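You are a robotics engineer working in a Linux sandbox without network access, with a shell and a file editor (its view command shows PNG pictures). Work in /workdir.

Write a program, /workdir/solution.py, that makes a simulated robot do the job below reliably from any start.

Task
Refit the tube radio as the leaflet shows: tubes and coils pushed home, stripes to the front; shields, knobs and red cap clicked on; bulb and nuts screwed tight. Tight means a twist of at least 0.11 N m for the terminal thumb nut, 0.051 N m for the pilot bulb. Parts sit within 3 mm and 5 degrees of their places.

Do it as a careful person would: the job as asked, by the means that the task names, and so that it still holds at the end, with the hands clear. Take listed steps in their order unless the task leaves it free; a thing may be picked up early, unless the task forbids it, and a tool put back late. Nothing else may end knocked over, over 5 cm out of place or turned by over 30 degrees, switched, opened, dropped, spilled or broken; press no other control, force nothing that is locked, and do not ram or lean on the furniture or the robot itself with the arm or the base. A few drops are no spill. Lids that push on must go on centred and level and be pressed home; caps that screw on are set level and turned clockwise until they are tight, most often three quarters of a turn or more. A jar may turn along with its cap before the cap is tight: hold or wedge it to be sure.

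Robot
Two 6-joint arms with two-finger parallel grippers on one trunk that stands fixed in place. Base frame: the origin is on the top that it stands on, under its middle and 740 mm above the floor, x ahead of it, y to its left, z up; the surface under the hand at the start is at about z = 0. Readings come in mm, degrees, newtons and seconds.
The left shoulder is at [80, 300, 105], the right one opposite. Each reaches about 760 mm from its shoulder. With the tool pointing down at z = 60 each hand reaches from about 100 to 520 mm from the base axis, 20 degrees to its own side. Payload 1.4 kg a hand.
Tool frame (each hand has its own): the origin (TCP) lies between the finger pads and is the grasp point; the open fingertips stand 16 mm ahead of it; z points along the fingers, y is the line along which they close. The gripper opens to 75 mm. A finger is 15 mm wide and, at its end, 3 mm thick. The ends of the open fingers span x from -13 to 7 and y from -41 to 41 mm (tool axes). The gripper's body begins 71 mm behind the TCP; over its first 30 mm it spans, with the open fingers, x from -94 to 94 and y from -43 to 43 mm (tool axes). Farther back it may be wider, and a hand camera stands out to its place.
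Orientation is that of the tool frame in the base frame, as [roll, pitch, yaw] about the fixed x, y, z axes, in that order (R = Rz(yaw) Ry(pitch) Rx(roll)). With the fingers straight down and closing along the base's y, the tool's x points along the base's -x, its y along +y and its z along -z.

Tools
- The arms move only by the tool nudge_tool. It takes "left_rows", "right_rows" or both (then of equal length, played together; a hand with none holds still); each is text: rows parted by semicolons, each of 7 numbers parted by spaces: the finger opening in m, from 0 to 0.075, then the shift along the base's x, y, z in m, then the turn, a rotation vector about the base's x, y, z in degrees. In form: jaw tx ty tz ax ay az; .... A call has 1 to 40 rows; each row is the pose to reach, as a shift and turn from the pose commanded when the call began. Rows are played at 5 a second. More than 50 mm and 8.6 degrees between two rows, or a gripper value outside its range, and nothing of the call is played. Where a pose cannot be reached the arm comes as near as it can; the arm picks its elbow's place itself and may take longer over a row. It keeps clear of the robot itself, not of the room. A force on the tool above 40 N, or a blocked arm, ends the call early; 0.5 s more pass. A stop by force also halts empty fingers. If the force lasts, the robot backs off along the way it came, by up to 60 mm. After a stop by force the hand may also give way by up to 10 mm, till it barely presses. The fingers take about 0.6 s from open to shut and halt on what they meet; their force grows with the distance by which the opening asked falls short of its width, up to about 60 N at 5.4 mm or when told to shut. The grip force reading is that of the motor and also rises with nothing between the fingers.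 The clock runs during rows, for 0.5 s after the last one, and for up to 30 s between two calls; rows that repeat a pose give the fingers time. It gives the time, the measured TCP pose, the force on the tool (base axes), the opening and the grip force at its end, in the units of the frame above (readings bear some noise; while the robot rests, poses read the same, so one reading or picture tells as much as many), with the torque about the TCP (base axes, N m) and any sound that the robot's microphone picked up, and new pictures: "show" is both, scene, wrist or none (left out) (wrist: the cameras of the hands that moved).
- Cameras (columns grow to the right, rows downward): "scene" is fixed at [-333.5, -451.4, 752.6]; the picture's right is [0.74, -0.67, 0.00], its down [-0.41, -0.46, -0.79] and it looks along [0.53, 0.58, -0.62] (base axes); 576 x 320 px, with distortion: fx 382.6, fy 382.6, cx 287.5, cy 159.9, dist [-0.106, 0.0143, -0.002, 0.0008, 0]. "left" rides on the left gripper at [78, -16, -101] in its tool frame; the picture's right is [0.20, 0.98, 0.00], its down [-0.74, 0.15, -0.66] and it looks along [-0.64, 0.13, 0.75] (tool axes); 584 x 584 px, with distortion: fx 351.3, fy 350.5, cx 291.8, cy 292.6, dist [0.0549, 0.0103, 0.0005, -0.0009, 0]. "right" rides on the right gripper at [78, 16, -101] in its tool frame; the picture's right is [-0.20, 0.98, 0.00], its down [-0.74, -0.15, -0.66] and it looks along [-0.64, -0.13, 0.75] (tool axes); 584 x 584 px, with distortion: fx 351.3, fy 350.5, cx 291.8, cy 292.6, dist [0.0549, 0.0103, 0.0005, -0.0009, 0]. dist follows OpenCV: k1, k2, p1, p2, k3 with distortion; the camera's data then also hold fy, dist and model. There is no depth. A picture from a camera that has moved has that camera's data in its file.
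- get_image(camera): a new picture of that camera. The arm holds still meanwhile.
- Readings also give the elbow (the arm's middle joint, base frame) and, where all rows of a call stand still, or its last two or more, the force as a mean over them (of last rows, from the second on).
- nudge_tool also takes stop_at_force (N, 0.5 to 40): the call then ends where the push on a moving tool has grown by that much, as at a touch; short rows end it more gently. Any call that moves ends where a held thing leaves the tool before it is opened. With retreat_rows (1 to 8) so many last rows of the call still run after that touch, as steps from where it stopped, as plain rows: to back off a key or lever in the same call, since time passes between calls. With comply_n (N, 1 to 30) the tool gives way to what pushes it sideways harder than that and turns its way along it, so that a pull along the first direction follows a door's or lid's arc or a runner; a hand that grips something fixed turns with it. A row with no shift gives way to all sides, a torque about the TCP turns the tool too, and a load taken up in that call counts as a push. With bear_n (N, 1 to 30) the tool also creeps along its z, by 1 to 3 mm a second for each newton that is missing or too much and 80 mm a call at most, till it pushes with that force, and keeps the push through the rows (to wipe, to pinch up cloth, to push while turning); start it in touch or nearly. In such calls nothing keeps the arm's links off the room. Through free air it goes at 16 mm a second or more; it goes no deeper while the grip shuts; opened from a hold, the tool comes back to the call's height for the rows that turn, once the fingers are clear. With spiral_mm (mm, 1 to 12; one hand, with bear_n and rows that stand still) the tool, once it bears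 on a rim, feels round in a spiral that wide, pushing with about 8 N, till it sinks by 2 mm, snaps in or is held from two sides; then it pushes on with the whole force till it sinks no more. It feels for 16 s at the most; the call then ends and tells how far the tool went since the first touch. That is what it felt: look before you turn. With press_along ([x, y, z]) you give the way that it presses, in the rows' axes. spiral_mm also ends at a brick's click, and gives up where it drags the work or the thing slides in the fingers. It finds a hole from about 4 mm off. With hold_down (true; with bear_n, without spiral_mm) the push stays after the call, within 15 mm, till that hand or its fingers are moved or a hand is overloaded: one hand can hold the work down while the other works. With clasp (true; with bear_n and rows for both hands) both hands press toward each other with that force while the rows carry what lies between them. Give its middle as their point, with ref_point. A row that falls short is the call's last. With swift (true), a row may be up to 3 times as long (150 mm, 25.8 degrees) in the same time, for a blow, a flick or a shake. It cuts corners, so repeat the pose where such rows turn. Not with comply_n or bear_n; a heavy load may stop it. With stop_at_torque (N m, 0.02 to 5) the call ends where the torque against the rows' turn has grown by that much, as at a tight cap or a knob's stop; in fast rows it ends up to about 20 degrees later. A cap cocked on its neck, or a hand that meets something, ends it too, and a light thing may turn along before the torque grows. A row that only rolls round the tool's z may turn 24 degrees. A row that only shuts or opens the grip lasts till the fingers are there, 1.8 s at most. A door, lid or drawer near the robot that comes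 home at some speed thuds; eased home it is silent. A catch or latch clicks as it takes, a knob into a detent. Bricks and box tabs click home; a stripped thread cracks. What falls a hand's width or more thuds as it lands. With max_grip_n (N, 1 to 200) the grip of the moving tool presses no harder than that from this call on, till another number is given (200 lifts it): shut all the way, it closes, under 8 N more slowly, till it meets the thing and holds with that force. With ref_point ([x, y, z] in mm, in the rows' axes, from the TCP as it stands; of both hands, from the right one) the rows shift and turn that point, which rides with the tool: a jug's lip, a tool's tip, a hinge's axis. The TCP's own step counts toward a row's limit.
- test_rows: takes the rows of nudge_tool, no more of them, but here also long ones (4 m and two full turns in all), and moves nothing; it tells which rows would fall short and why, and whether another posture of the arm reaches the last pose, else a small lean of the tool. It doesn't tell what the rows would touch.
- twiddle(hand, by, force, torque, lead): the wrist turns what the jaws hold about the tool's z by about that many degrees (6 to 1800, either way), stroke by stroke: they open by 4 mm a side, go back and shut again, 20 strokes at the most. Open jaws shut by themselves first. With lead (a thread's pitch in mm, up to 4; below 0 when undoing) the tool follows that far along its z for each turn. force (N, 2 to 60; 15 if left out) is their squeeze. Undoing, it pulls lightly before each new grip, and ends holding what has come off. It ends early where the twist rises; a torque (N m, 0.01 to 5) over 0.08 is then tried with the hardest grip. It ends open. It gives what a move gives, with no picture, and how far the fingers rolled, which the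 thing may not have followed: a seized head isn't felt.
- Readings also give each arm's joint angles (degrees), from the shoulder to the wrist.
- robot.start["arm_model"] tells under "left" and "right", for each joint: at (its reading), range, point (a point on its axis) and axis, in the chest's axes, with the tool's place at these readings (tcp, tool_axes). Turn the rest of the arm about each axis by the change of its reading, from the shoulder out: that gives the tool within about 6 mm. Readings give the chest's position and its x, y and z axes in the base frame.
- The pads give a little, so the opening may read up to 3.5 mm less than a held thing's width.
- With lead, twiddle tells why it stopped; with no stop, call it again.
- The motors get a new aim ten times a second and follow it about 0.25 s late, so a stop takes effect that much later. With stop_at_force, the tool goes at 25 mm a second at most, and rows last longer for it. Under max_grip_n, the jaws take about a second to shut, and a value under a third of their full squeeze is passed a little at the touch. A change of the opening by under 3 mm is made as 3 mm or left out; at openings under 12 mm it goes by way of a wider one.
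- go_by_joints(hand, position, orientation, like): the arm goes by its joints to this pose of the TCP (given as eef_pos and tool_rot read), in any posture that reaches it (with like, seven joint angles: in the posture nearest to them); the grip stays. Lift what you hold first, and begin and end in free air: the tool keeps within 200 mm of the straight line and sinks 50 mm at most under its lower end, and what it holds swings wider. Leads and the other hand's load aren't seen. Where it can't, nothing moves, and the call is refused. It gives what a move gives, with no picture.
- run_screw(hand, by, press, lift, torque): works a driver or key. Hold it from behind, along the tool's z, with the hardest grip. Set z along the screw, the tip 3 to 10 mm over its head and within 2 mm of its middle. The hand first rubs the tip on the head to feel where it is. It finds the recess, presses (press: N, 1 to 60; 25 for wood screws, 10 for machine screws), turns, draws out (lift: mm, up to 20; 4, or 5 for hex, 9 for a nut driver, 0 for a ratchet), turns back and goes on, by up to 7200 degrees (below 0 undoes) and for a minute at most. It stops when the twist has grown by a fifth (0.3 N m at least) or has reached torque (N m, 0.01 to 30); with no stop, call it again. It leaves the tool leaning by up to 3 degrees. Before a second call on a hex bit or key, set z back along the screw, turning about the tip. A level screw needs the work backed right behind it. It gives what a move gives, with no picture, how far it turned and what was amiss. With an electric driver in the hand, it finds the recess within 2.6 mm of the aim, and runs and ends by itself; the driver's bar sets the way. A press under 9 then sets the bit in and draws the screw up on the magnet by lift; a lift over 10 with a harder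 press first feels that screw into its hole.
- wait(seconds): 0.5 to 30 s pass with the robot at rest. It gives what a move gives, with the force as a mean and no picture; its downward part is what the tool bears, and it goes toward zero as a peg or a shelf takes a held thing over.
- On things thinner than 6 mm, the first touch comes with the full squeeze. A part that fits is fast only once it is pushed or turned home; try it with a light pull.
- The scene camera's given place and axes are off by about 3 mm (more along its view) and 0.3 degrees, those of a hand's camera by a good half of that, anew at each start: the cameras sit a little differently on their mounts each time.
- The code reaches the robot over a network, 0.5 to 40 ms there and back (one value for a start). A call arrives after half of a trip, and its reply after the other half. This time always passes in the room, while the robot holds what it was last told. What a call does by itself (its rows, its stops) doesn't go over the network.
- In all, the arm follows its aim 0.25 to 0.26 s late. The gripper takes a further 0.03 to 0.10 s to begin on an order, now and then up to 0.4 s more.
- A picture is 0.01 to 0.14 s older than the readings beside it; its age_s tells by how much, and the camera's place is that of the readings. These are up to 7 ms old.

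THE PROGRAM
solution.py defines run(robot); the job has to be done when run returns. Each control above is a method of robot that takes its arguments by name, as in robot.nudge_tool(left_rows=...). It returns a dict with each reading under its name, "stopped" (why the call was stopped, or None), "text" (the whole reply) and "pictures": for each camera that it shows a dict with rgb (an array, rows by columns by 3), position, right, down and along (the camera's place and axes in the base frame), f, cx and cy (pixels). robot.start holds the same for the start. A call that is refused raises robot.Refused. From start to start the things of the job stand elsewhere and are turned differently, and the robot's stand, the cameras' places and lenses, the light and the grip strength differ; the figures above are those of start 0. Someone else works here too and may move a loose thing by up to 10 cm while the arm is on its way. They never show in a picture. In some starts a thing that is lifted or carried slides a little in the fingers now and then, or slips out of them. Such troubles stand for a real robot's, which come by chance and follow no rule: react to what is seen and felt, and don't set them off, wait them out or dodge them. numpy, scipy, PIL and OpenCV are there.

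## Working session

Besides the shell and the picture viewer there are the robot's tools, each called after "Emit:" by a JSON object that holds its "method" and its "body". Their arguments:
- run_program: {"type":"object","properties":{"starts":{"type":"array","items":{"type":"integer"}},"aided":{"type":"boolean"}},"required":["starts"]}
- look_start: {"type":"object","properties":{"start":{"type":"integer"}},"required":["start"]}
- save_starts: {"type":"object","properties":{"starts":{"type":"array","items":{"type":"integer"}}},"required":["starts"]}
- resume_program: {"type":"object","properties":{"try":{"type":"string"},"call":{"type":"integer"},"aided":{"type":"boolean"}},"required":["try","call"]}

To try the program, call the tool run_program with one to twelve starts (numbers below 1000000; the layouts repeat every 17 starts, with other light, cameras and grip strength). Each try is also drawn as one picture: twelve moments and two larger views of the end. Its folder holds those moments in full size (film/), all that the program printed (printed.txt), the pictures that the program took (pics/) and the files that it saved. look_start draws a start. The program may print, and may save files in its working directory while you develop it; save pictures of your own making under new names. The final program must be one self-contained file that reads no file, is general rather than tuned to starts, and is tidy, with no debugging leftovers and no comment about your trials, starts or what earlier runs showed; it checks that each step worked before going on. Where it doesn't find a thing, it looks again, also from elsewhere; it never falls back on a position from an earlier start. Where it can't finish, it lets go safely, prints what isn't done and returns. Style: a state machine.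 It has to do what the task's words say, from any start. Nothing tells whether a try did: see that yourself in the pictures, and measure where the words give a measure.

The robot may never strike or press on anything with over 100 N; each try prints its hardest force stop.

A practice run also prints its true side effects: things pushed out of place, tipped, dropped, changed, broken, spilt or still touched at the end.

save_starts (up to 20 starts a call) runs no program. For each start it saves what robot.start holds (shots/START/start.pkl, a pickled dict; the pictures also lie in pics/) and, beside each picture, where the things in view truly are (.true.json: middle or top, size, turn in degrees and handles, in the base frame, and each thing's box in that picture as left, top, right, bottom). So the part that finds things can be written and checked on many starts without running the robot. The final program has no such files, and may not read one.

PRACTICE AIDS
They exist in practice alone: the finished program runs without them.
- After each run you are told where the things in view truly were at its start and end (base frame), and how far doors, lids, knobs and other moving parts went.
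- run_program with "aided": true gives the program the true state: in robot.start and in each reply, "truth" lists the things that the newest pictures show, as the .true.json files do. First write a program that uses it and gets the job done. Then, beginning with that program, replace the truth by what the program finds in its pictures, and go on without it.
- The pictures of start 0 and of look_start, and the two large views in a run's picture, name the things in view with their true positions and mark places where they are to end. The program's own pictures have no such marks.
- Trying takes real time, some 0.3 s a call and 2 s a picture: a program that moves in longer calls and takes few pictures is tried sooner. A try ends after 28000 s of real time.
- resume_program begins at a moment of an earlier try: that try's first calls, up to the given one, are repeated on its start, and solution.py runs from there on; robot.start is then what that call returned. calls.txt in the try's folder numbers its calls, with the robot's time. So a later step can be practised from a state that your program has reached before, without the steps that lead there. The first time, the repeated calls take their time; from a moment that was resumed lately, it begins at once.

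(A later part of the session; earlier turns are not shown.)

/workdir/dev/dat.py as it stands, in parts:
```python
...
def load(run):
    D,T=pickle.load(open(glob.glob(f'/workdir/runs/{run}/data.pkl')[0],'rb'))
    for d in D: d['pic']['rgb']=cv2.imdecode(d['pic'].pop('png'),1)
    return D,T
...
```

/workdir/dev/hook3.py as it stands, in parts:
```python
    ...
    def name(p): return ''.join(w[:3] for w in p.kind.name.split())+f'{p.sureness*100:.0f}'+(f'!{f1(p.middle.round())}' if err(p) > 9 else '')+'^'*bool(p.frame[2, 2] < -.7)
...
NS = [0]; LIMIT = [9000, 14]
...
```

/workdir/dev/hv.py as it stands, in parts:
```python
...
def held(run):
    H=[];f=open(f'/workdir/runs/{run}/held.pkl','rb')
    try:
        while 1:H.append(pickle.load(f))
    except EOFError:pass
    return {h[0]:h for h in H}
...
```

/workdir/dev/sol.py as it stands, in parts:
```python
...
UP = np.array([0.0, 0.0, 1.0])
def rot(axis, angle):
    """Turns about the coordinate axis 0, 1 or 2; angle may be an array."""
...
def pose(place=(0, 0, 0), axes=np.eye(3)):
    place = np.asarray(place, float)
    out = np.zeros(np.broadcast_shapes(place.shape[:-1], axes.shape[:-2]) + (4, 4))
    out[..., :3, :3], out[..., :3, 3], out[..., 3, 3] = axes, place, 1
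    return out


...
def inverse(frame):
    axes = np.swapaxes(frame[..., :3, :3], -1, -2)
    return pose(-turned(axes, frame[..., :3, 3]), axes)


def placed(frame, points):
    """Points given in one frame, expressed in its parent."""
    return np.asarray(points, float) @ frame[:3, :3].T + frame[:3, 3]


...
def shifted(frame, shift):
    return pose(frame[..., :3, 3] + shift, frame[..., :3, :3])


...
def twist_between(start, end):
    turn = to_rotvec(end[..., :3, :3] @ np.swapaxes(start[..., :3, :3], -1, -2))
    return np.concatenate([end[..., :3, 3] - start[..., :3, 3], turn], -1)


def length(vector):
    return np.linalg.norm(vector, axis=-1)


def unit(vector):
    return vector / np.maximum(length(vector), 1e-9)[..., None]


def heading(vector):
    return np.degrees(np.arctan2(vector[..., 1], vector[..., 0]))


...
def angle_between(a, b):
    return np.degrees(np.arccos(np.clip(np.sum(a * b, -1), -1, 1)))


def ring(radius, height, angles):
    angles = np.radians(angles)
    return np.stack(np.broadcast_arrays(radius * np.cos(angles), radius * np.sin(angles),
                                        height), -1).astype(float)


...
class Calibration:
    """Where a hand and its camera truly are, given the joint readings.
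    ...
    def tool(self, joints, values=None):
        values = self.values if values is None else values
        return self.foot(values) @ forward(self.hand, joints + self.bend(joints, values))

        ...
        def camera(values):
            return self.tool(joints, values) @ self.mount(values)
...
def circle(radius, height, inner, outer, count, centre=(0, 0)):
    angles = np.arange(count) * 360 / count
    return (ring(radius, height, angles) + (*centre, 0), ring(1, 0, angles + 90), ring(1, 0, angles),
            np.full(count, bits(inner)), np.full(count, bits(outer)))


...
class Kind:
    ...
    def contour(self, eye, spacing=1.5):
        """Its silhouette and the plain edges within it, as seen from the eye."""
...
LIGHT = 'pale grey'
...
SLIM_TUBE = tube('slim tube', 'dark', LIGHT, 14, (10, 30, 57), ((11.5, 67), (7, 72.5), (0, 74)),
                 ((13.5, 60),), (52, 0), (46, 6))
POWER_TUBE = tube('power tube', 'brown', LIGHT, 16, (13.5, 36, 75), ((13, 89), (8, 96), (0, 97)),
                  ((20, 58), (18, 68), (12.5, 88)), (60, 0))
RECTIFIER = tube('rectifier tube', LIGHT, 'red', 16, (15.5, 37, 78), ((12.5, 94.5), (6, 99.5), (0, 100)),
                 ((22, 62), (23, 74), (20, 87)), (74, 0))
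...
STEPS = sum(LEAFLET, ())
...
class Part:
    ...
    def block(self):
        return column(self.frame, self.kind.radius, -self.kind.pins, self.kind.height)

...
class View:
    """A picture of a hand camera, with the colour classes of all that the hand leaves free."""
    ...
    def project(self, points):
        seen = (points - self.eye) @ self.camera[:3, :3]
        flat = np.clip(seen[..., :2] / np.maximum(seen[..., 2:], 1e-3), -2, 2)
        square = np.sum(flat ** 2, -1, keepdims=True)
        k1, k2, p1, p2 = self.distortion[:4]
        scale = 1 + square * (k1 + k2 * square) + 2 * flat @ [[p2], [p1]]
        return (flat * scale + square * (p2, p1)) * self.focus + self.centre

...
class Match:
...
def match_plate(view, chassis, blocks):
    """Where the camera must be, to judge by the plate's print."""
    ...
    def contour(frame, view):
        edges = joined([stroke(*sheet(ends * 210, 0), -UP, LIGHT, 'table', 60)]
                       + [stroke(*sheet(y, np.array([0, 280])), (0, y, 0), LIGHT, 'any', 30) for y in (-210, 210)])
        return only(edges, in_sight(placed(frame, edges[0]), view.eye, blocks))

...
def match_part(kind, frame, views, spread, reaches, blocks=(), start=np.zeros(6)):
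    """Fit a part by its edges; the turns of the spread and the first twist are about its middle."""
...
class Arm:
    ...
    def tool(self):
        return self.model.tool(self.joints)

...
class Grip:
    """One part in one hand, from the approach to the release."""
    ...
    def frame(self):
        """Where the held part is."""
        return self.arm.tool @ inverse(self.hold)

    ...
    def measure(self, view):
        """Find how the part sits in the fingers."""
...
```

```bash
cd /workdir/runs; python - <<'EOF'
import glob,re,collections
S=collections.defaultdict(list); bad=[]
for f in sorted(glob.glob('049*/log.txt')+glob.glob('05[124]*/log.txt')):
    t=open(f).read()
    for m in re.finditer(r'^MOVE (.+?) (\d+) cost (\S+) (\w+) pitch (-?\d+).*True wider.*?\n((?:(?!^MOVE).*\n)*)',t,re.M):
        b=m[6]
        if ' INSERT' not in b: continue
        n=b.count('  touched'); S[m[1]].append(n)
        if n>=3: bad.append((f[:12],m[1],m[2],m[4],m[5],n))
for k,v in S.items(): print(k,len(v),sorted(collections.Counter(v).items()))
for b in bad: print(b)
EOF
grep -A28 -m1 "^MOVE tube shield" 054_start225/log.txt | cut -c1-170
```

```text
thumb nut 74 [(0, 64), (1, 10)]
pilot bulb 36 [(1, 36)]
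red cap 36 [(0, 32), (1, 4)]
large knob 36 [(0, 31), (1, 5)]
small knob 72 [(0, 57), (1, 14), (5, 1)]
blue coil 37 [(0, 30), (1, 7)]
yellow coil 39 [(0, 33), (1, 5), (8, 1)]
red coil 36 [(0, 33), (1, 2), (2, 1)]
slim tube 73 [(0, 71), (1, 1), (8, 1)]
tube shield 73 [(0, 64), (1, 8), (3, 1)]
rectifier tube 36 [(0, 35), (2, 1)]
power tube 72 [(0, 58), (1, 8), (2, 1), (3, 2), (5, 1), (6, 1), (7, 1)]
('049_start207', 'power tube', '2133', 'left', '24', 3)
('049_start208', 'power tube', '2000', 'left', '18', 3)
('051_start212', 'tube shield', '1688', 'right', '60', 3)
('051_start217', 'slim tube', '1600', 'right', '12', 8)
('051_start219', 'yellow coil', '1675', 'left', '12', 8)
('052_start212', 'power tube', '2237', 'left', '18', 5)
('054_start233', 'small knob', '1328', 'left', '0', 5)
('054_start233', 'power tube', '2190', 'left', '12', 6)
('054_start239', 'power tube', '2011', 'left', '12', 7)
MOVE tube shield 1708 cost 8.0 right pitch 54 [481.4 -282.3 19.7] -> [323.2 29.1 50.] True wider 0 cpu 0.2
 PICK  1707.5 real 2104 cpu 116
  refit 196 [1.6 -0.5 0. -0. 0. 1.7] 0.39 False T[-3.2 -0.3 0.3] y96/-173 t90/90
  refit 197 [-0.1 0.3 0.1 0. 0. 0.9] 0.38 False T[-0.7 0.3 0.2] y-172/-172 t90/90
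  close [0.7 -0. 0.1 -0. 0.8 -0.] 38.8 trim [-2.1 0.7 -2.5]
  meas 198 [0.9 -0.5 -0.6 0.2 0.6 -0.3] 0.64/86 T[-0.6 0.2 -0.3] y-171/-4 t90/91 
 INSERT  1727.8 real 2118 cpu 117
  meas 199 [-0. 0.1 -0. 0. 0. -0.] 0.94/128 T[-0.9 0.3 0.7] y172/-100 t1/0 
  plate [-0. -0.1 0. -0. 0. -0.]
  line [0.2 -0.5 -1.2] trim [-2.7 2.1 2.3] 1740
  meas 200 [0.1 0. -0.1 -0. 0.1 0.] 0.91/124 T[-1.4 -0.4 0.5] y173/-100 t1/0 
  plate [0.4 0.1 -0.2 0. -0.1 -0.2]
  line [0.2 -0.1 0.5] trim [-2.2 0.5 -0.7] 1754
   push 5 [-1.9 0.2 0.2 -0.2 0.2] [1.1 -0.5 5.1] 
 FASTEN  1757.5 real 2156 cpu 117
   push 8 [-1.7 -0.1 -0.9 -0.2 0.1] [0.8 -0.3 8.9] 
   push 12 [-2.1 -1.1 -1.7 -0.3 0.1] [0.8 0. 13.] 
  heard snap
   push 16 [-2.5 -1.9 -3.5 -0.6 0.2] [1. 0.8 15.7] snap
   push 3 [0.7 0.3 -0.9 -0.1 -0.6] [-1.1 -1.1 2.9] snap
   push 1 [1.1 0.5 -0.3 -0.1 -0.7] [-0.1 -2.8 -0.7] snap
 CHECK  1772.4 real 2184 cpu 118
  gauge 201 0.4 T[0. 0. 0.] y173/-90 t0/0
DONE 13 tube shield 1773 True T[0. 0. 0.] y173/-90 t0/0
 CHOOSE s29 1773.2 real 2186 cpu 118
 INSPECT  1773.2 real 2186 cpu 118
   look [187.8 -365.1 19.7] (202, 'right', '[61.6 85.1 135.1]')
   look [187.8 -365.1 19.7] (203, 'right', '[48.6 11.9 164.2]')
   look [187.8 -365.1 19.7] (204, 'right', '[-85.4 -91.9 115.1]')
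```

```bash
cd /workdir/runs; show(){ awk -v p="^MOVE $2 $3" '$0~p{f=1} f{print} f&&/FASTEN/{exit}' $1/log.txt | grep -vE "push (8|11|3|5) |plate|PICK|INSERT" | sed -E 's/trim.*//; s/\] \[[^]]*\] $/]/' | cut -c1-120; }; show 054_start239 "power tube" 2011; show 054_start233 "power tube" 2190;  show 051_start212 "tube shield" 1688
```

```text
MOVE power tube 2011 cost 0.3 left pitch 12 [335.9 360.9 61.5] -> [341.2 165.7 50.] True wider 0 cpu 0.1
  refit 239 [0.3 0.9 -0.2 0. 0. 4.2] 0.59 True T[0.2 1. 0.7] y-97/-97 t0/0
  refit 240 [1. -1. 0. 0. 0. 0.] 0.53 True T[-0.7 2. 0.6] y-97/-97 t0/0
  close [-0.4 -0. 1.9 -0.1 0.3 -0.3] 39.3 
  meas 241 [0.1 0.6 7.4 -1. -3. -1.2] 0.69/109 T[0.5 0.5 -2.] y-95/-95 t1/3 SLIP
  meas 242 [-1.6 0.4 0.1 -0.4 -1. -0.4] 0.61/96 T[-0.2 0.7 -1.8] y-90/-90 t3/1 
  meas 243 [0.3 0. 0. -0. 0.2 -0.3] 0.56/86 T[-0.2 -0.7 -2.1] y-90/-90 t4/0 
  line [-0. -0. -0.2] 
   push 14 [-1.1 0.4 13.6 0.2 0.3]
   push 1 [-0.7 0.7 15.5 0.3 0.1]
  touched [0.7 -0.2 -1.5]
  meas 244 [-0.5 0.1 -0.2 -0. -0.1 -0.1] 0.67/106 T[-1.3 -0.3 -1.2] y-90/-90 t4/0 
  line [-0.1 0.1 0.] 
  feel 2 1 [1.8 -1. 14.1]
   push 14 [0.7 -1.6 12.8 0.1 -0.2]
   push 1 [1.2 -1.6 14.6 -0. -0.3]
  touched [0.3 -0.1 -0.6]
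  meas 245 [0.1 -0. -0.1 0.1 0.3 -0.2] 0.63/101 T[-1.6 0.3 -0.7] y-90/-90 t4/0 
  line [-0.1 0.1 0.7] 
  feel 3 3 [1.5 -2.6 13.5]
   push 14 [0.3 -3. 12. -0.3 0.2]
   push 1 [0.8 -2.6 14. -0.3 -0.1]
  touched [-0. 0. 0.]
  meas 246 [-0. -0.1 0. 0.1 -0. 0.1] 0.67/106 T[-2.7 -0.3 0.1] y-90/-90 t4/0 
  line [-0.3 -0.2 0.1] 
  feel 2 5 [1.6 1.7 13.4]
   push 14 [0.2 1.1 12.3 0.2 0.2]
   push 1 [0.7 1.2 14.2 0.1 -0.1]
  touched [0.1 -0. -0.1]
  meas 247 [0.3 -0.1 -0.1 0.1 0.3 -0.5] 0.63/99 T[-1.6 0.7 -0.2] y-90/-90 t4/0 
  line [0.1 -0.3 0.5] 
   push 1 [-0.6 -0. 13.1 0. 0.1]
  touched [-0. 0. 0.8]
  meas 248 [0.3 -0. 0.3 -0. -0.1 0.1] 0.62/98 T[-1.7 0.8 -0.4] y-90/-90 t4/0 
  line [0.2 -0.6 0.3] 
  feel 4 2 [3.4 -1.1 14.3]
   push 14 [1.6 -2. 12.6 -0.2 -0.3]
   push 1 [0.3 -1.3 14.5 -0.2 -0.2]
  touched [0.2 -0.1 -0.4]
  meas 249 [-0.2 -0.1 -0.1 0.1 -0. 0.1] 0.63/99 T[-1.7 0.5 0.2] y-90/-90 t4/0 
  line [0. -0.2 -0.1] 
  feel 3 6 [2. 1.4 13.3]
   push 14 [0.4 0.7 12.2 0.1 -0.]
   push 1 [1.1 -0.1 14.1 0. -0.2]
  touched [0. -0. -0.1]
  meas 250 [0.2 0.1 -0. -0.1 0.2 -0.5] 0.67/106 T[-2.1 0.4 -0.] y-90/-89 t4/0 
  line [-0.2 0.3 0.2] 
  feel 6 4 [5.9 1.2 6.9]
 FASTEN  2224.4 real 2844 cpu 150
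MOVE power tube 2190 cost 0.4 left pitch 12 [301.6 531.3 61.5] -> [391.3 265.9 50.] True wider 0 cpu 0.1
  refit 238 [0.8 -0.9 -0.2 0. 0. -1.9] 0.41 True T[-1.2 0.4 0.7] y-61/-61 t0/0
  refit 239 [0.3 -0.1 -0.1 0. 0. -0.1] 0.46 True T[-1.5 0.5 0.8] y-61/-61 t0/0
  close [-0.1 -0. 0.6 0.1 0.1 0.3] 39.3 
  meas 240 [0.1 0. 0.4 -0.1 -0.1 -0.2] 0.57/88 T[-0.4 0.7 0.7] y-60/-61 t0/0 
  meas 241 [-0. 0.1 -0.2 -0. 0.1 -0.3] 0.58/91 T[-0.1 0.9 -0.] y-89/-90 t0/0 
  meas 242 [-2.8 0.6 0.3 -0.4 -2.5 -0.3] 0.49/75 T[-1.7 0.8 -1.] y-90/-90 t1/2 
  line [-0.1 -0.1 -1.2] 
   push 14 [-0.6 0.1 12.3 0.1 -0.1]
   push 1 [0.2 -0.1 14. 0.1 -0.2]
  touched [0. -0. -0.]
  meas 243 [-1.1 0.3 0.2 -0.2 -1. -0.3] 0.69/104 T[-2. 0.4 0.] y-90/-90 t3/1 
  line [-0.1 -0.1 -1.1] 
  feel 2 1 [0.5 0.7 14.5]
   push 14 [-0.4 -0.7 12.9 0.1 0.1]
   push 1 [-0.2 -0.7 14.7 0.1 0.1]
  touched [0.3 -0.1 -0.6]
  meas 244 [0.1 0.1 -0.1 -0. 0.3 -0.2] 0.59/91 T[-2.2 0.7 0.2] y-90/-90 t4/1 
  line [-0.2 -0.3 -1.1] 
  feel 3 3 [3.1 -0.3 13.4]
   push 14 [2.2 -1. 12. -0. -0.2]
   push 1 [2.5 -0.8 13.9 0. -0.5]
  touched [-0. 0. 0.1]
  meas 245 [-0.3 0. 0. -0. -0.2 -0.1] 0.61/93 T[-2.4 0.7 0.4] y-90/-90 t3/0 
  line [-0.7 -0.2 -1.8] 
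  feel 2 5 [0.3 0.6 13.6]
   push 14 [-0.4 -0.5 12.1 0.1 0.5]
   push 1 [-0.9 -0.4 13.8 0.1 0.6]
  touched [-0.1 0. 0.2]
  meas 246 [0.1 0. 0. -0.1 0.1 -0.3] 0.54/83 T[-2.5 1.2 0.1] y-90/-89 t4/0 
  line [-0.5 -0.7 0.7] 
   push 1 [-1. 0.6 13.4 0.4 0.4]
  touched [0. 0. 0.5]
  meas 247 [0.2 -0. 0.2 -0. -0. -0.] 0.58/89 T[-1.6 0.3 -0.2] y-91/-90 t4/0 
  line [0. 0.3 0.3] 
  feel 4 2 [4.2 -2.6 14.3]
   push 14 [2.9 -3.2 12.6 -0.4 -0.2]
   push 1 [2.3 -2.8 14.5 -0.3 -0.3]
  touched [0.3 -0.1 -0.5]
  meas 248 [-0.1 -0. -0.1 0.1 0. 0.3] 0.58/89 T[-2.3 1.1 0.3] y-91/-90 t4/1 
  line [0.2 -0.9 0.8] 
  feel 3 6 [7.2 1.4 9.4]
 FASTEN  2381.6 real 2957 cpu 142
MOVE tube shield 1688 cost 7.3 right pitch 60 [475.3 -101.2 19.7] -> [322.8 230.4 50.] True wider 0 cpu 0.1
  refit 192 [0. -0.6 0. -0. -0. 0.1] 0.40 False T[-0.3 0.3 0.3] y86/177 t90/90
  refit 193 [0.2 -0.3 -0. 0. -0. -0.1] 0.29 False T[-0.5 0.6 0.3] y86/177 t90/90
  close [-0.5 0. 0.3 0.3 0.1 0.2] 38.9 
  meas 194 [-0.1 0.1 0.3 -0. -0.4 0.] 0.52/65 T[-0.2 0.4 1.] y2/119 t90/90 
  meas 195 [0.1 -0.1 -0.4 0. 0.4 0.] 0.81/101 T[-0.1 0.6 0.4] y-100/-10 t1/1 
  line [1.2 -0.1 0.6] 
  meas 196 [-0.1 -0.1 0.1 0. -0.1 -0.1] 0.86/82 T[-1. 0.6 -0.2] y-100/-10 t0/0 
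  line [0.1 0.7 2.3] 
   push 14 [-2.3 -1.6 0.3 -0.6 0.7]
   push 1 [-0.4 1. 6.3 0.2 0.3]
  touched [-0.1 -0.8 0.6]
  meas 197 [0.6 -0. 0.1 0. 0.2 -0.1] 0.86/68 T[1.7 0.5 0.1] y-100/-10 t1/1 
  line [-0.2 -0.1 0.8] 
  feel 2 1 [1. 1.5 6.4]
   push 14 [-2.2 -1.9 -0.3 -0.6 0.4]
   push 1 [-0.9 2. 6.2 0.2 -0.2]
  touched [-0.2 -1. 0.8]
  meas 198 [0.4 0. 0.7 0. -0.3 -0.1] 0.67/58 T[2. 1.3 0.1] y-100/-10 t1/0 
  line [1.1 -0.4 -0.5] 
  feel 3 3 [3. -0.7 5.1]
   push 14 [-0. -3.1 0.1 -0.5 0.5]
   push 1 [1.8 -0.1 6.1 0.2 0.]
  touched [-0.2 -1.1 0.8]
  meas 199 [0.6 -0.1 1.1 0.1 -0.6 -0.1] 0.73/61 T[0.7 1.5 0.7] y-100/-10 t1/0 SLIP
  line [-0.6 -0.9 -1.4] 
TROUBLE insert tube shield Refused('row 1 steps farther than a row can; nothing moved')
 RECOVER  1856.2 real 2064 cpu 110
  meas 200 [-0.3 0.5 0.2 -0.1 -0.2 0.1] 0.20/25 T[-0.6 1.2 -1.3] y-122/-113 t91/90 
  line [-0.4 0.2 1.2] 
 CHOOSE s29 1873.6 real 2082 cpu 110
 INSPECT  1873.6 real 2082 cpu 110
   look [475.4 -101.7 19.4] (201, 'right', '[-7.3 98.6 138.6]')
   look [475.4 -101.7 19.4] (202, 'right', '[-7.3 31.3 162.3]')
   look [475.4 -101.7 19.4] (203, 'right', '[-21.6 -131.3 109.4]')
  stock +tubshi43 -tubshi45 missing []
  insp 203 0.45 (0.43, '[0. 1.6 0.3]', 'T[-0.3 0.7 0.3] y177/177 t90/90')
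 PLAN s30 1886.6 real 2094 cpu 115
MOVE tube shield 1887 cost 7.4 right pitch 60 [475.4 -100.1 19.7] -> [322.8 230.4 50.] True wider 0 cpu 0.2
  refit 204 [2.9 -0.2 -0. 0. 0. -2.5] 0.36 False T[-1.4 0.7 0.3] y177/174 t90/90
  refit 205 [-0.2 -0.6 -0. 0. 0. 0.2] 0.28 False T[-1.4 1.3 0.3] y177/175 t90/90
  close [-0.8 -0. -0.1 0.2 -0.3 0.1] 38.9 
  meas 206 [0.6 -1. -0. 0.3 0.2 -0.5] 0.44/56 T[-0.5 -0.1 0.1] y175/82 t90/90 
  meas 207 [0.4 0.1 -1.2 0. 1. -0.1] 0.83/103 T[-0.1 0.2 0.1] y-133/-50 t2/1 
  line [-0.7 -0.4 -2.] 
  meas 208 [-0.2 0. 0.5 -0. -0.5 0.1] 0.85/105 T[-1.5 0.7 0.5] y-133/-50 t1/0 
  line [0.2 0.1 -0.5] 
   push 1 [-0.8 1.9 1. 0.2 -0.2]
 CHECK  1952.1 real 2168 cpu 116
  gauge 209 1.2 T[0. 0. 1.] y-133/-90 t0/0
 PLAN s31 1952.9 real 2170 cpu 116
MOVE tube shield 1958 cost 0.2 left pitch 12 [322.8 230.4 92.2] -> [322.8 230.4 51.2] True wider 0 cpu 0.2
  refit 210 [0. -0.5 0. 0. 0. 0.] 0.35 False T[-0. 0.5 -0.2] y-133/-90 t0/0
  refit 211 [0. -0.9 0.1 0. 0. 0.] 0.48 False T[-0.1 1.4 -0.3] y-133/-90 t0/0
  close [-0.5 -0. -0.7 -0. -0.1 -0.] 38.2 
 FASTEN  1976.7 real 2186 cpu 116
```

```bash
cd /workdir/dev; cat > t1.py <<'EOF'
import sys,glob,pickle,re
from sol import *
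np.set_printoptions(precision=1,suppress=True,linewidth=170)
K={k.name:k for k,_ in STEPS}
def items(f):
    with open(f,'rb') as o:
        while True:
            try: yield pickle.load(o)
            except EOFError: return
def view(d,n):
    r=list(items(f'{d}/views{n//30:02d}.pkl'))[n%30]
    m=Calibration(r['hand'],r['mount']); m.values=r['values']
    p=dict(r['pic']); p['rgb']=cv2.imdecode(p['png'],1)
    return View(p,m,r['joints'],r['width'],r['gains'])
def cases():
    for f in sorted(glob.glob('../runs/049*/log.txt')+glob.glob('../runs/05[124]*/log.txt')):
        d=f[:-8]; held={n:(k,F) for n,k,F in items(d+'/held.pkl')}
        for m in re.finditer(r'touched.*\n  meas (\d+) \[.*?\] (\S+) T\[(.*?)\] y\S+ t(\d+)/(\d+)',open(f).read()):
            n=int(m[1]); k,F=held[n]
            if K[k].length>50: yield d,n,K[k],F,np.array(m[3].split(),float),int(m[4]),int(m[5])
if __name__=='__main__':
  for d,n,k,F,T,tt,tm in cases():
    v=view(d,n); tool=v.model.tool(v.joints); y=tool[:3,1]
    mid=placed(F,k.middle); foot=placed(F,(0,0,0)); ray=unit(foot-v.eye); x=unit(np.cross(y,ray))
    def sw(p,ax,s): return np.r_[np.radians(np.cross(ax*s,mid-p)),ax*s]
    sp=np.array([np.r_[x*.7,0,0,0],np.r_[y*.5,0,0,0],np.r_[ray*.4,0,0,0],sw(foot,y,4),sw(tool[:3,3],y,1.5),sw(tool[:3,3],x,.6),sw(tool[:3,3],ray,.6)]).T
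    ms=[match_part(k,F,[v],sp,(6,4,2),(),sp[:,3]*s) for s in (0,-1,1)]
    b=max(ms,key=lambda m:m.found)
    print(d[-12:-9],d[-3:],n,k.name[:8],'T',T,'tilt',tt,tm,'|',*[f'{twist_between(F,m.frame)[3:]@y:.1f}/{m.found:.0f}' for m in ms],'| T',T-(placed(b.frame,k.middle)-mid),f'{angle_between(b.frame[:3,2],UP):.0f}')
EOF
export OMP_NUM_THREADS=1 OPENBLAS_NUM_THREADS=1; python t1.py > t1.txt; wc -l t1.txt; sed -E 's/ +/ /g; s/\[ /[/g; s/ \]/]/g' t1.txt | awk '{k=$1 $2 $4; if (c[k]++<3) print}' | head -70
```

```text
79 t1.txt
049 201 195 blue coi T [-0.8 -0.4 0.2] tilt 3 1 | -0.0/112 -7.9/82 3.5/116 | T [-1.1 -0.2 0.4] 3
049 202 165 blue coi T [0.5 1.1 0.2] tilt 0 0 | -0.1/142 -5.9/118 3.2/126 | T [0.5 1.1 0.2] 0
049 202 255 tube shi T [-0.2 0.9 0.6] tilt 2 1 | -0.1/108 -0.1/108 -0.1/108 | T [-0. 1. 0.6] 1
049 203 246 power tu T [-0.3 0.2 0.7] tilt 2 0 | 0.0/110 -2.4/91 6.8/95 | T [-0.3 0.2 0.7] 0
049 206 248 power tu T [-0.5 -0.5 -0.2] tilt 1 0 | 0.1/100 -2.7/89 6.1/88 | T [-0.6 -0.6 -0.2] 1
049 207 160 blue coi T [0.4 0.4 0.2] tilt 3 0 | -0.0/110 -5.3/102 3.8/122 | T [0.3 0.5 0.4] 4
049 207 234 rectifie T [2.5 0.1 -0.3] tilt 1 1 | -0.1/115 -2.4/111 1.7/89 | T [2. 0.1 -0.1] 1
049 207 235 rectifie T [2.4 0.3 -0.7] tilt 1 1 | -0.1/110 -2.5/113 1.8/92 | T [4.2 0.4 -0.3] 2
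049 207 244 power tu T [-1. 0.5 -0.7] tilt 2 1 | 0.0/95 -4.4/89 4.9/81 | T [-1.1 0.5 -0.6] 1
049 207 245 power tu T [0.7 1.2 -0.2] tilt 1 1 | 1.1/82 -6.0/78 4.6/68 | T [-0.2 1.5 -0.1] 0
049 207 246 power tu T [1.9 0.6 -0.9] tilt 2 0 | 1.4/96 -5.3/83 6.4/72 | T [0.8 1. -0.8] 1
049 208 237 power tu T [-2. 1.3 -0.3] tilt 2 1 | 0.0/96 -3.5/63 2.4/72 | T [-2.1 1.4 -0.2] 1
049 208 238 power tu T [-2.2 1.1 -0.3] tilt 4 0 | 0.1/111 -4.1/75 3.6/69 | T [-2.3 1.1 -0.2] 1
049 208 239 power tu T [-2.7 0.7 -0.] tilt 3 0 | 0.0/104 -3.8/72 3.4/68 | T [-2.7 0.8 0.1] 0
051 210 155 blue coi T [-0.2 0. 1.] tilt 3 0 | -0.1/116 -5.2/108 3.4/124 | T [-0.5 0. 1.1] 3
051 211 243 power tu T [-1.3 0.3 -0.1] tilt 2 1 | -0.4/92 -6.6/69 3.4/85 | T [-1.4 0.3 -0.] 1
051 212 197 tube shi T [1.7 0.5 0.1] tilt 1 1 | 0.4/82 0.7/81 0.4/81 | T [1.6 0.2 0.1] 1
051 212 198 tube shi T [2. 1.3 0.1] tilt 1 0 | 1.0/82 0.8/85 0.8/83 | T [1.8 0.5 0.1] 1
051 212 199 tube shi T [0.7 1.5 0.7] tilt 1 0 | 1.9/81 0.9/60 1.9/80 | T [0.3 0. 0.5] 2
051 212 251 power tu T [-1.4 -1.1 0.1] tilt 2 0 | 0.0/93 -1.6/88 6.8/85 | T [-1.5 -1.1 0.1] 0
051 214 168 blue coi T [0.2 -0.4 -0.2] tilt 2 1 | -0.0/116 -5.0/106 3.9/119 | T [-0.1 -0.3 -0.] 3
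051 214 177 yellow c T [-0.3 0. -0.] tilt 1 1 | 0.2/109 -5.9/92 4.5/95 | T [-0.4 -0. 0.1] 1
051 217 171 yellow c T [0.5 -0.7 -1.1] tilt 1 1 | -2.4/127 -3.3/116 5.1/79 | T [0.7 -0.9 -1.3] 2
051 217 194 slim tub T [0. 0.2 -2.7] tilt 1 4 | -0.1/83 -2.5/73 3.8/70 | T [-0.1 0.3 -2.6] 5
051 217 195 slim tub T [-1.1 0.5 -2.] tilt 4 0 | -0.1/87 -2.5/71 3.5/66 | T [-1.2 0.5 -2.] 0
051 217 196 slim tub T [-1.8 0.7 -0.4] tilt 3 1 | 0.1/91 -0.8/75 5.2/70 | T [-1.8 0.7 -0.4] 1
051 217 270 power tu T [-1.6 0.3 -0.1] tilt 2 0 | -0.0/97 -5.9/69 5.0/82 | T [-1.8 0.3 0.] 0
051 217 279 power tu T [-2. -0.4 -0.3] tilt 2 0 | 0.2/89 -2.9/70 3.4/67 | T [-2.1 -0.3 -0.1] 0
051 218 205 blue coi T [0.2 -0.5 0.5] tilt 1 1 | -0.3/144 -5.3/123 2.4/153 | T [0. -0.6 0.5] 1
051 218 243 tube shi T [0.6 -1.1 -0.7] tilt 1 1 | -0.0/148 -3.2/63 3.8/34 | T [0.6 -1.1 -0.7] 1
051 219 196 yellow c T [-0.2 0.7 0.5] tilt 2 1 | -0.5/85 -5.4/81 3.2/99 | T [-0.3 0.6 0.7] 3
051 219 197 yellow c T [0.8 1.4 -1.2] tilt 3 0 | -1.3/92 -5.2/83 3.4/102 | T [0.6 1.2 -1.] 3
051 219 198 yellow c T [1.1 0.5 -1.5] tilt 3 0 | -1.1/94 -4.7/83 3.2/89 | T [1.2 0.6 -1.5] 1
051 219 254 tube shi T [1.6 0.6 0.6] tilt 2 1 | 1.1/102 1.1/102 1.1/102 | T [0.8 0.5 0.6] 1
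052 212 154 blue coi T [0.2 0.2 0.1] tilt 0 0 | -0.0/131 -4.7/121 4.7/84 | T [0.1 0.2 0.2] 0
052 212 163 yellow c T [0.3 -0.6 0.] tilt 1 1 | 0.9/106 0.9/107 0.9/107 | T [-0.2 -0.9 0.3] 0
052 212 175 red coil T [1.2 -2.1 -2.7] tilt 1 2 | 0.6/79 -4.0/84 6.4/70 | T [1.6 -2.6 -2.6] 2
052 212 176 red coil T [-0.1 -0.1 0.3] tilt 0 0 | 0.0/108 -2.8/89 5.8/83 | T [-0.2 0. 0.4] 0
052 212 213 tube shi T [0.5 0.6 -0.2] tilt 1 0 | 0.0/112 -0.1/113 6.8/79 | T [0.6 0.6 -0.2] 0
052 212 245 power tu T [-1.3 -1.2 0.1] tilt 2 0 | 0.1/95 -2.0/74 3.7/71 | T [-1.4 -1.3 0.2] 0
052 212 246 power tu T [-1. -0.5 -0.6] tilt 2 1 | 0.0/95 -3.6/72 3.9/77 | T [-1.1 -0.5 -0.5] 0
052 212 247 power tu T [-1.6 -1.3 -0.2] tilt 3 0 | 0.2/94 -3.6/69 3.6/76 | T [-1.7 -1.3 -0.1] 0
052 215 191 red coil T [-0.1 -0.5 0.6] tilt 3 1 | -0.7/114 -4.6/105 3.5/146 | T [-0.3 -0.3 0.7] 3
054 225 167 yellow c T [0.7 -0.2 -0.1] tilt 3 3 | 0.3/122 -4.3/99 5.8/89 | T [0.7 -0.2 -0.] 3
054 225 232 power tu T [-1.1 -0.1 0.2] tilt 2 0 | 0.1/83 -5.8/71 5.8/88 | T [-2.6 0.9 0.7] 6
054 233 243 power tu T [-2. 0.4 0.] tilt 3 1 | -0.1/105 -4.3/61 4.2/76 | T [-2.1 0.4 0.1] 1
054 233 244 power tu T [-2.2 0.7 0.2] tilt 4 1 | 0.0/88 -5.1/58 4.2/76 | T [-2.3 0.7 0.3] 1
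054 233 245 power tu T [-2.4 0.7 0.4] tilt 3 0 | 0.2/90 -4.3/55 4.7/73 | T [-2.4 0.7 0.5] 0
054 234 217 tube shi T [-0. 0.7 -0.5] tilt 0 1 | 0.0/124 -4.0/63 3.9/51 | T [-0. 0.6 -0.6] 1
054 235 158 yellow c T [-1.1 0.3 -0.2] tilt 0 0 | 0.0/111 -6.0/93 6.4/93 | T [-1.2 0.3 -0.1] 0
054 235 173 red coil T [0.6 0.2 -0.1] tilt 4 0 | -0.1/107 -4.9/90 3.8/116 | T [0.3 0. 0.1] 4
054 236 219 yellow c T [-0.4 1.1 0.2] tilt 1 0 | 0.2/89 -4.3/79 4.9/72 | T [-0.3 1.1 0.3] 1
054 236 279 power tu T [-1.2 -0.3 -0.2] tilt 2 1 | 0.0/90 -1.1/76 2.4/79 | T [-1.4 -0.4 -0.1] 1
054 236 280 power tu T [-1.2 -0.9 -0.] tilt 3 0 | 0.2/99 -1.3/78 3.5/77 | T [-1.6 -1.1 0.1] 1
054 239 212 tube shi T [0.5 0.1 -0.1] tilt 0 0 | -0.0/144 -0.0/144 5.9/102 | T [0.5 0.1 -0.1] 0
054 239 244 power tu T [-1.3 -0.3 -1.2] tilt 4 0 | 0.1/107 -4.6/70 4.5/84 | T [-1.3 -0.3 -1.2] 0
054 239 245 power tu T [-1.6 0.3 -0.7] tilt 4 0 | 0.1/100 -4.7/69 4.2/79 | T [-1.6 0.2 -0.7] 1
054 239 246 power tu T [-2.7 -0.3 0.1] tilt 4 0 | -0.1/104 -4.5/64 4.1/79 | T [-2.7 -0.3 0.1] 0
054 240 189 slim tub T [1. 1. -1.7] tilt 1 1 | -0.7/81 -1.9/66 4.5/69 | T [1.5 1.4 -1.7] 2
054 241 228 tube shi T [-0.2 0. -0.4] tilt 0 0 | 0.0/116 0.1/115 0.1/115 | T [-0.3 -0. -0.4] 0
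054 241 245 power tu T [-1.3 0.6 -0.4] tilt 1 0 | 0.2/88 -2.0/88 4.7/80 | T [1. 0. -0.2] 2
054 243 207 tube shi T [0.5 0.3 -0.1] tilt 1 0 | 0.0/148 0.0/149 2.7/118 | T [0.5 0.3 -0.1] 0
```

```bash
cd /workdir/dev; cat > t2.py <<'EOF'
from t1 import *
tiles=[]
for a in sys.argv[1:]:
    r,s,n=a.split(':'); n=int(n); d=f'../runs/{r}_start{s}'
    k,F=[(K[k],F) for m,k,F in items(d+'/held.pkl') if m==n][-1]; v=view(d,n)
    c=v.project(placed(F,k.middle*.8)); S=3.3; x0,y0=int(c[0]-65),int(c[1]-95)
    im=cv2.resize(v.rgb[y0:y0+210,x0:x0+130],None,fx=S,fy=S,interpolation=cv2.INTER_CUBIC)
    im=np.uint8(255*(im/255)**.7)
    for p in (v.project(placed(F,k.contour(placed(inverse(F),v.eye))[0]))-(x0,y0)+.5)*S-.5: cv2.circle(im,tuple(np.int32(p.round())),1,(0,255,255),-1)
    tiles.append(im)
cv2.imwrite('../pics/pm.png',np.hstack(tiles)[...,::-1])
EOF
export OMP_NUM_THREADS=1; python t2.py 054:233:241 054:233:242 054:233:243
```

```text
(no output)
```

View /workdir/pics/pm.png

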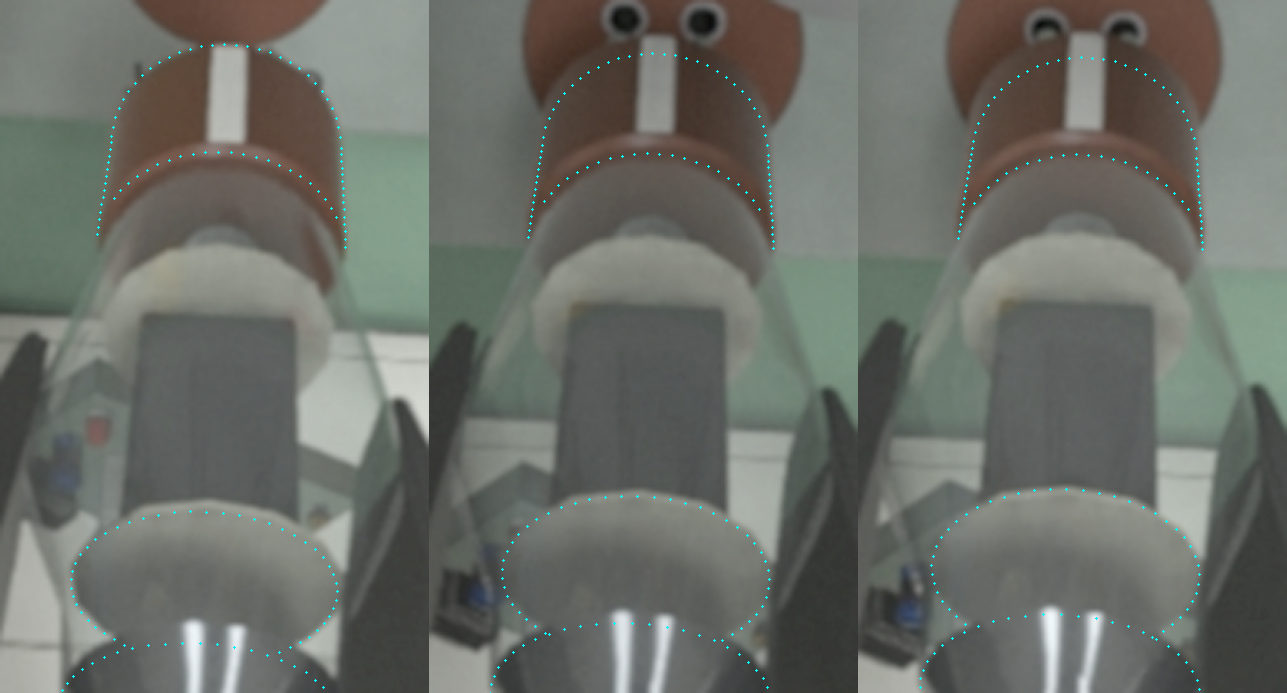

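```bash
cd /workdir/dev; cat > t3.py <<'EOF'
from t1 import *
import os
D=[]
for f in sorted(glob.glob('../runs/049*/log.txt')+glob.glob('../runs/05[124]*/log.txt')):
    d=f[:-8]
    if not os.path.exists(d+'/cal.pkl'): continue
    ch=pickle.load(open(d+'/cal.pkl','rb'))[0]; t=open(f).read()
    R=[r for g in sorted(glob.glob(d+'/views*.pkl')) for r in items(g)]
    held={n:(k,F) for n,k,F in items(d+'/held.pkl')}
    for m in re.finditer(r'^  (gauge|meas|refit) (\d+) .*T\[(.*?)\] y(\S+)/(\S+) t(\d+)/(\d+)(.*)|^(MOVE|  touched)',t,re.M):
        if m[9]: D.append(dict(ev=m[9].strip(),kind=None)); continue
        n=int(m[2]); k,F=held[n]
        if K[k].length>50:
            r=dict(R[n]); r.pop('truth'); D.append(dict(ev=m[1],run=d[-12:],n=n,kind=k,F=F,T=np.array(m[3].split(),float),yaw=int(m[4])-int(m[5]),tilt=int(m[6]),slip='SLIP' in m[8],r=r,ch=ch))
pickle.dump(D,open('/tmp/HD.pkl','wb')); print(len(D))
EOF
cat > t4.py <<'EOF'
from t1 import *
D=pickle.load(open('/tmp/HD.pkl','rb'))
def mk(e):
    r=e['r']; m=Calibration(r['hand'],r['mount']); m.values=r['values']; m.covariance*=1e-4
    p=dict(r['pic']); p['rgb']=cv2.imdecode(p['png'],1)
    return View(p,m,r['joints'],r['width'],r['gains'])
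def seated(e,v):
    k=K[e['kind']]; home=min((e['ch']@pose((*p,k.seat)) for q,p in STEPS if q is k),key=lambda h:length((h-e['F'])[:3,3]))
    m=match_plate(v,e['ch'],[Part(k,home,1).block()]); return v.camera@inverse(m.frame)@home if m.found>40 else None
if __name__=='__main__':
  tiles=[]
  for k in (POWER_TUBE,RECTIFIER,SLIM_TUBE):
    h,r=np.mgrid[102:-4:-.25,4:24:.25]; acc=np.zeros(h.shape); el=[]
    for e in D:
        if e['ev']=='gauge' and e['kind']==k.name:
            v=mk(e); F=seated(e,v)
            if F is None: continue
            eye=placed(inverse(F),v.eye); el.append(np.degrees(np.arctan2(eye[2]-23,length(eye[:2]))))
            g=cv2.GaussianBlur(v.rgb.astype(np.float32),(0,0),.6)
            for a in heading(eye)+np.arange(-100,101,10):
                p=v.project(placed(F,ring(r,h,a))); t=unit(v.project(placed(F,ring(r,h,a+1)))-p)[...,::-1]*(1,-1)
                s=length(cv2.remap(g,np.float32(p+.7*t),None,1)-cv2.remap(g,np.float32(p-.7*t),None,1)); acc+=s/(s+20)
    acc/=21*len(el); print(k.name,len(el),np.percentile(el,[0,25,50,75,100]))
    pk=np.argwhere((acc==ndimage.maximum_filter(acc,9))&(acc>.33)); print([(r[i,j].item(),h[i,j].item(),round(acc[i,j].item(),2)) for i,j in pk if r[i,j]>8])
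    im=cv2.applyColorMap(np.uint8(np.clip(cv2.resize(acc,None,fx=2.2,fy=2.2)*400,0,255)),cv2.COLORMAP_INFERNO)
    for c in k.corners: cv2.circle(im,(int((c[0]-4)*8.8+1),int((102-c[1])*8.8+1)),3,(255,255,0),1)
    tiles.append(im)
  cv2.imwrite('../pics/pm.png',np.hstack(tiles))
EOF
export OMP_NUM_THREADS=1 OPENBLAS_NUM_THREADS=1; python t3.py; ls -la /tmp/HD.pkl; python t4.py
```

```text
3637
-rw-r--r-- 1 agent agent 1215657624 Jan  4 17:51 /tmp/HD.pkl
power tube 65 [39.  57.6 59.8 61.1 64.2]
[(13.0, 89.5, 0.34), (13.5, 76.0, 0.41), (10.0, 46.75, 0.41), (13.75, 39.0, 0.57), (15.0, 27.5, 0.36), (14.5, 23.75, 0.36), (16.0, 22.75, 0.37), (14.25, 19.25, 0.35), (16.5, 3.0, 0.35), (21.5, 0.25, 0.59)]
rectifier tube 24 [50.9 56.3 58.2 60.5 62. ]
[(14.0, 97.25, 0.49), (10.0, 92.75, 0.38), (21.0, 87.75, 0.33), (15.5, 79.75, 0.53), (11.25, 50.0, 0.4), (11.25, 48.0, 0.4), (15.5, 41.5, 0.45), (16.0, 31.25, 0.4), (13.25, 25.5, 0.34), (16.0, 24.0, 0.64), (13.0, 17.25, 0.43), (18.75, 8.75, 0.43), (8.75, 7.75, 0.35), (16.25, 3.0, 0.49), (21.0, 0.0, 0.65)]
slim tube 72 [38.4 51.2 54.  55.5 59.4]
[(12.0, 68.25, 0.4), (13.5, 62.0, 0.37), (9.25, 56.75, 0.43), (9.0, 28.5, 0.7), (12.75, 23.0, 0.45), (14.0, 21.5, 0.44), (17.25, 9.0, 0.57), (16.0, 6.25, 0.69), (20.25, 4.75, 0.42), (18.25, 0.5, 0.61), (21.25, -0.5, 0.67)]
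```

View /workdir/pics/pm.png

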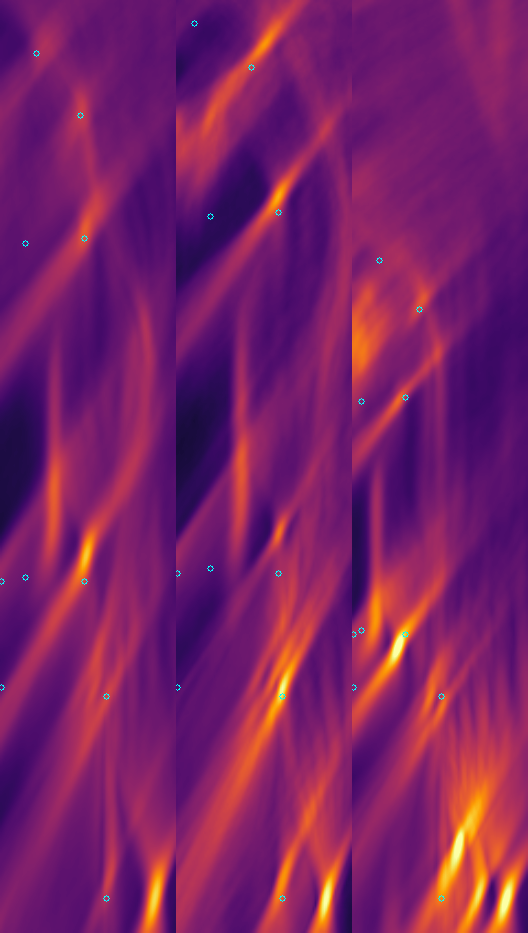

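```bash
cd /workdir/dev; cat > t5.py <<'EOF'
from t4 import *
from types import SimpleNamespace as NS
def grasps(names):
    cur=[]
    for e in D+[dict(ev='MOVE',kind=None)]:
        if e['ev']=='MOVE':
            if len(cur)>2 and cur[0]['kind'] in names and cur[0]['tilt']==0 and abs(cur[0]['F'][2,2])>.9: yield [c for c in cur]
            cur=[]; on=True
        elif e['ev']=='touched': on=False
        elif e['ev']=='meas' and on: cur.append(e)
def test(k,G,seed=0):
    rng=np.random.default_rng(seed); out=[]
    for g in G:
        e=g[0]; v=e['v']; old=K[e['kind']]
        F=pose(placed(e['F'],old.middle)+e['T'],rot(2,heading(e['F'][:3,0])))@pose(-MID[e['kind']]*UP)
        true=inverse(F)@v.model.tool(v.joints); anchor=shifted(true,rng.normal(0,.5,3)*(1,0,1))
        for e in g[1:]:
            v=e['v']; tool=v.model.tool(v.joints)
            tm=placed(e['F'],old.middle)+e['T']; TF=tool@inverse(true)
            if length(placed(TF,MID[e['kind']]*UP)-tm)>2.2: break
            s=Grip.__new__(Grip); s.kind=k; s.anchor=s.hold=anchor; s.depth_doubt=3.; s.part=NS(); s.move=NS(to_socket=False)
            s.arm=NS(tool=tool,model=v.model,jaw=0,width=99); s.bench=NS(blocks=lambda *a:[])
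            m=s.measure(v); d=placed(s.frame,-k.pins*UP)-placed(TF,-k.pins*UP)
            x=np.cross(tool[:3,1],UP)
            out.append((d@x,d[2],twist_between(TF,s.frame)[3:]@tool[:3,1],m.share,s.anchor is not anchor,e is g[-1]))
    o=np.array(out)
    for last in (0,1):
        q=o[o[:,5]==last]; print(f'  {k.name[:6]} last={last} n={len(q)} tip {q[:,0].mean():.2f}±{q[:,0].std():.2f} z {q[:,1].mean():.2f}±{q[:,1].std():.2f} swing {q[:,2].mean():.2f}±{q[:,2].std():.2f} >1.5: {np.sum(abs(q[:,2])>1.5)} share {q[:,3].mean():.2f} slips {q[:,4].sum():.0f}')
MID={'power tube':42.3,'rectifier tube':43.5,'slim tube':30.2,'red coil':21,'yellow coil':21,'blue coil':21,'tube shield':41}
def load(name):
    G=list(grasps([name]))
    for g in G:
        for e in g: e['v']=mk(e)
    return G
def tube2(name,colour,stripe,base,mica,silver,glass,low_c='any',foot=2):
    (base,top),(disc,low,high)=base,mica
    outline=((0,foot,colour),(base,foot,colour),(base,top,''),(4,top+1,''),(4,low,''),(disc,low,low_c),(disc*.7,low+.2,''),(disc*.7,high-.5,''),(disc,high,'grey'),(0,high,''),(0,silver[0][1],''),*((*c,'grey') for c in silver))
    return Kind(name,outline,((60,0),),0,14,14,(stripe,21),14,glass)
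if __name__=='__main__':
    for k,a in ((POWER_TUBE,('brown',LIGHT,(16,22.7),(13.6,38.8,76),((13,89.5),(8,96.5),(0,98)))),(RECTIFIER,(LIGHT,'red',(16,24),(15.5,41.5,79.7),((14,97.2),(6,100.5),(0,101)))),(SLIM_TUBE,('dark',LIGHT,(14,21.5),(9.2,28.7,56.7),((12,68.2),(7,72.5),(0,74))))):
        G=load(k.name); print('old'); test(k,G)
        for c in ('','any','grey pale'): print('new',c); test(tube2(k.name,*a,k.glass,c),G)
EOF
export OMP_NUM_THREADS=1 OPENBLAS_NUM_THREADS=1; time python t5.py
```

```text
old
  power  last=0 n=30 tip 0.91±0.77 z 0.02±0.43 swing -0.49±0.75 >1.5: 3 share 0.68 slips 0
  power  last=1 n=29 tip 1.35±0.86 z -0.02±0.43 swing -0.88±0.56 >1.5: 5 share 0.62 slips 1
new 
  power  last=0 n=30 tip -0.03±0.76 z -0.65±0.46 swing -0.20±0.44 >1.5: 0 share 0.71 slips 2
  power  last=1 n=29 tip 0.51±1.37 z -0.62±0.49 swing -0.60±0.75 >1.5: 1 share 0.68 slips 3
new any
  power  last=0 n=30 tip 0.12±0.65 z -0.67±0.42 swing -0.38±0.32 >1.5: 0 share 0.71 slips 1
  power  last=1 n=29 tip 0.43±0.69 z -0.64±0.40 swing -0.59±0.27 >1.5: 0 share 0.67 slips 1
new grey pale
  power  last=0 n=30 tip 0.11±0.67 z -0.67±0.42 swing -0.37±0.33 >1.5: 0 share 0.71 slips 1
  power  last=1 n=29 tip 0.45±0.67 z -0.65±0.41 swing -0.62±0.26 >1.5: 0 share 0.69 slips 1
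old
  rectif last=0 n=10 tip 0.60±0.44 z -0.39±0.30 swing -0.44±0.57 >1.5: 0 share 0.74 slips 1
  rectif last=1 n=10 tip 0.50±0.53 z -0.41±0.32 swing -0.50±0.60 >1.5: 0 share 0.73 slips 0
new 
  rectif last=0 n=10 tip 0.47±0.55 z -1.56±0.83 swing -1.31±0.30 >1.5: 3 share 0.84 slips 7
  rectif last=1 n=10 tip 0.38±0.49 z -1.52±0.79 swing -1.23±0.43 >1.5: 3 share 0.82 slips 6
new any
  rectif last=0 n=10 tip 0.46±0.56 z -1.55±0.82 swing -1.36±0.30 >1.5: 3 share 0.80 slips 7
  rectif last=1 n=10 tip 0.43±0.43 z -1.58±0.80 swing -1.31±0.31 >1.5: 2 share 0.79 slips 6
new grey pale
  rectif last=0 n=10 tip 0.46±0.57 z -1.55±0.81 swing -1.37±0.32 >1.5: 3 share 0.81 slips 7
  rectif last=1 n=10 tip 0.43±0.43 z -1.57±0.81 swing -1.31±0.32 >1.5: 2 share 0.80 slips 6
old
  slim t last=0 n=28 tip 0.38±0.71 z 0.13±0.46 swing -0.12±0.60 >1.5: 0 share 0.72 slips 0
  slim t last=1 n=27 tip 0.39±1.05 z 0.07±0.43 swing -0.04±0.72 >1.5: 2 share 0.68 slips 2
new 
  slim t last=0 n=28 tip -1.20±0.71 z -0.02±0.47 swing 1.12±0.45 >1.5: 5 share 0.73 slips 0
  slim t last=1 n=27 tip 0.38±1.21 z 0.09±0.45 swing -0.23±0.88 >1.5: 1 share 0.68 slips 0
new any
  slim t last=0 n=28 tip -1.16±0.72 z 0.02±0.51 swing 1.11±0.44 >1.5: 6 share 0.74 slips 0
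  slim t last=1 n=27 tip 0.27±1.02 z 0.06±0.46 swing -0.14±0.69 >1.5: 0 share 0.69 slips 0
new grey pale
  slim t last=0 n=28 tip -1.15±0.72 z 0.03±0.51 swing 1.11±0.44 >1.5: 5 share 0.74 slips 0
  slim t last=1 n=27 tip 0.25±1.01 z 0.06±0.46 swing -0.13±0.68 >1.5: 0 share 0.69 slips 0
real	2m30.797s
user	2m29.792s
sys	0m1.163s
```

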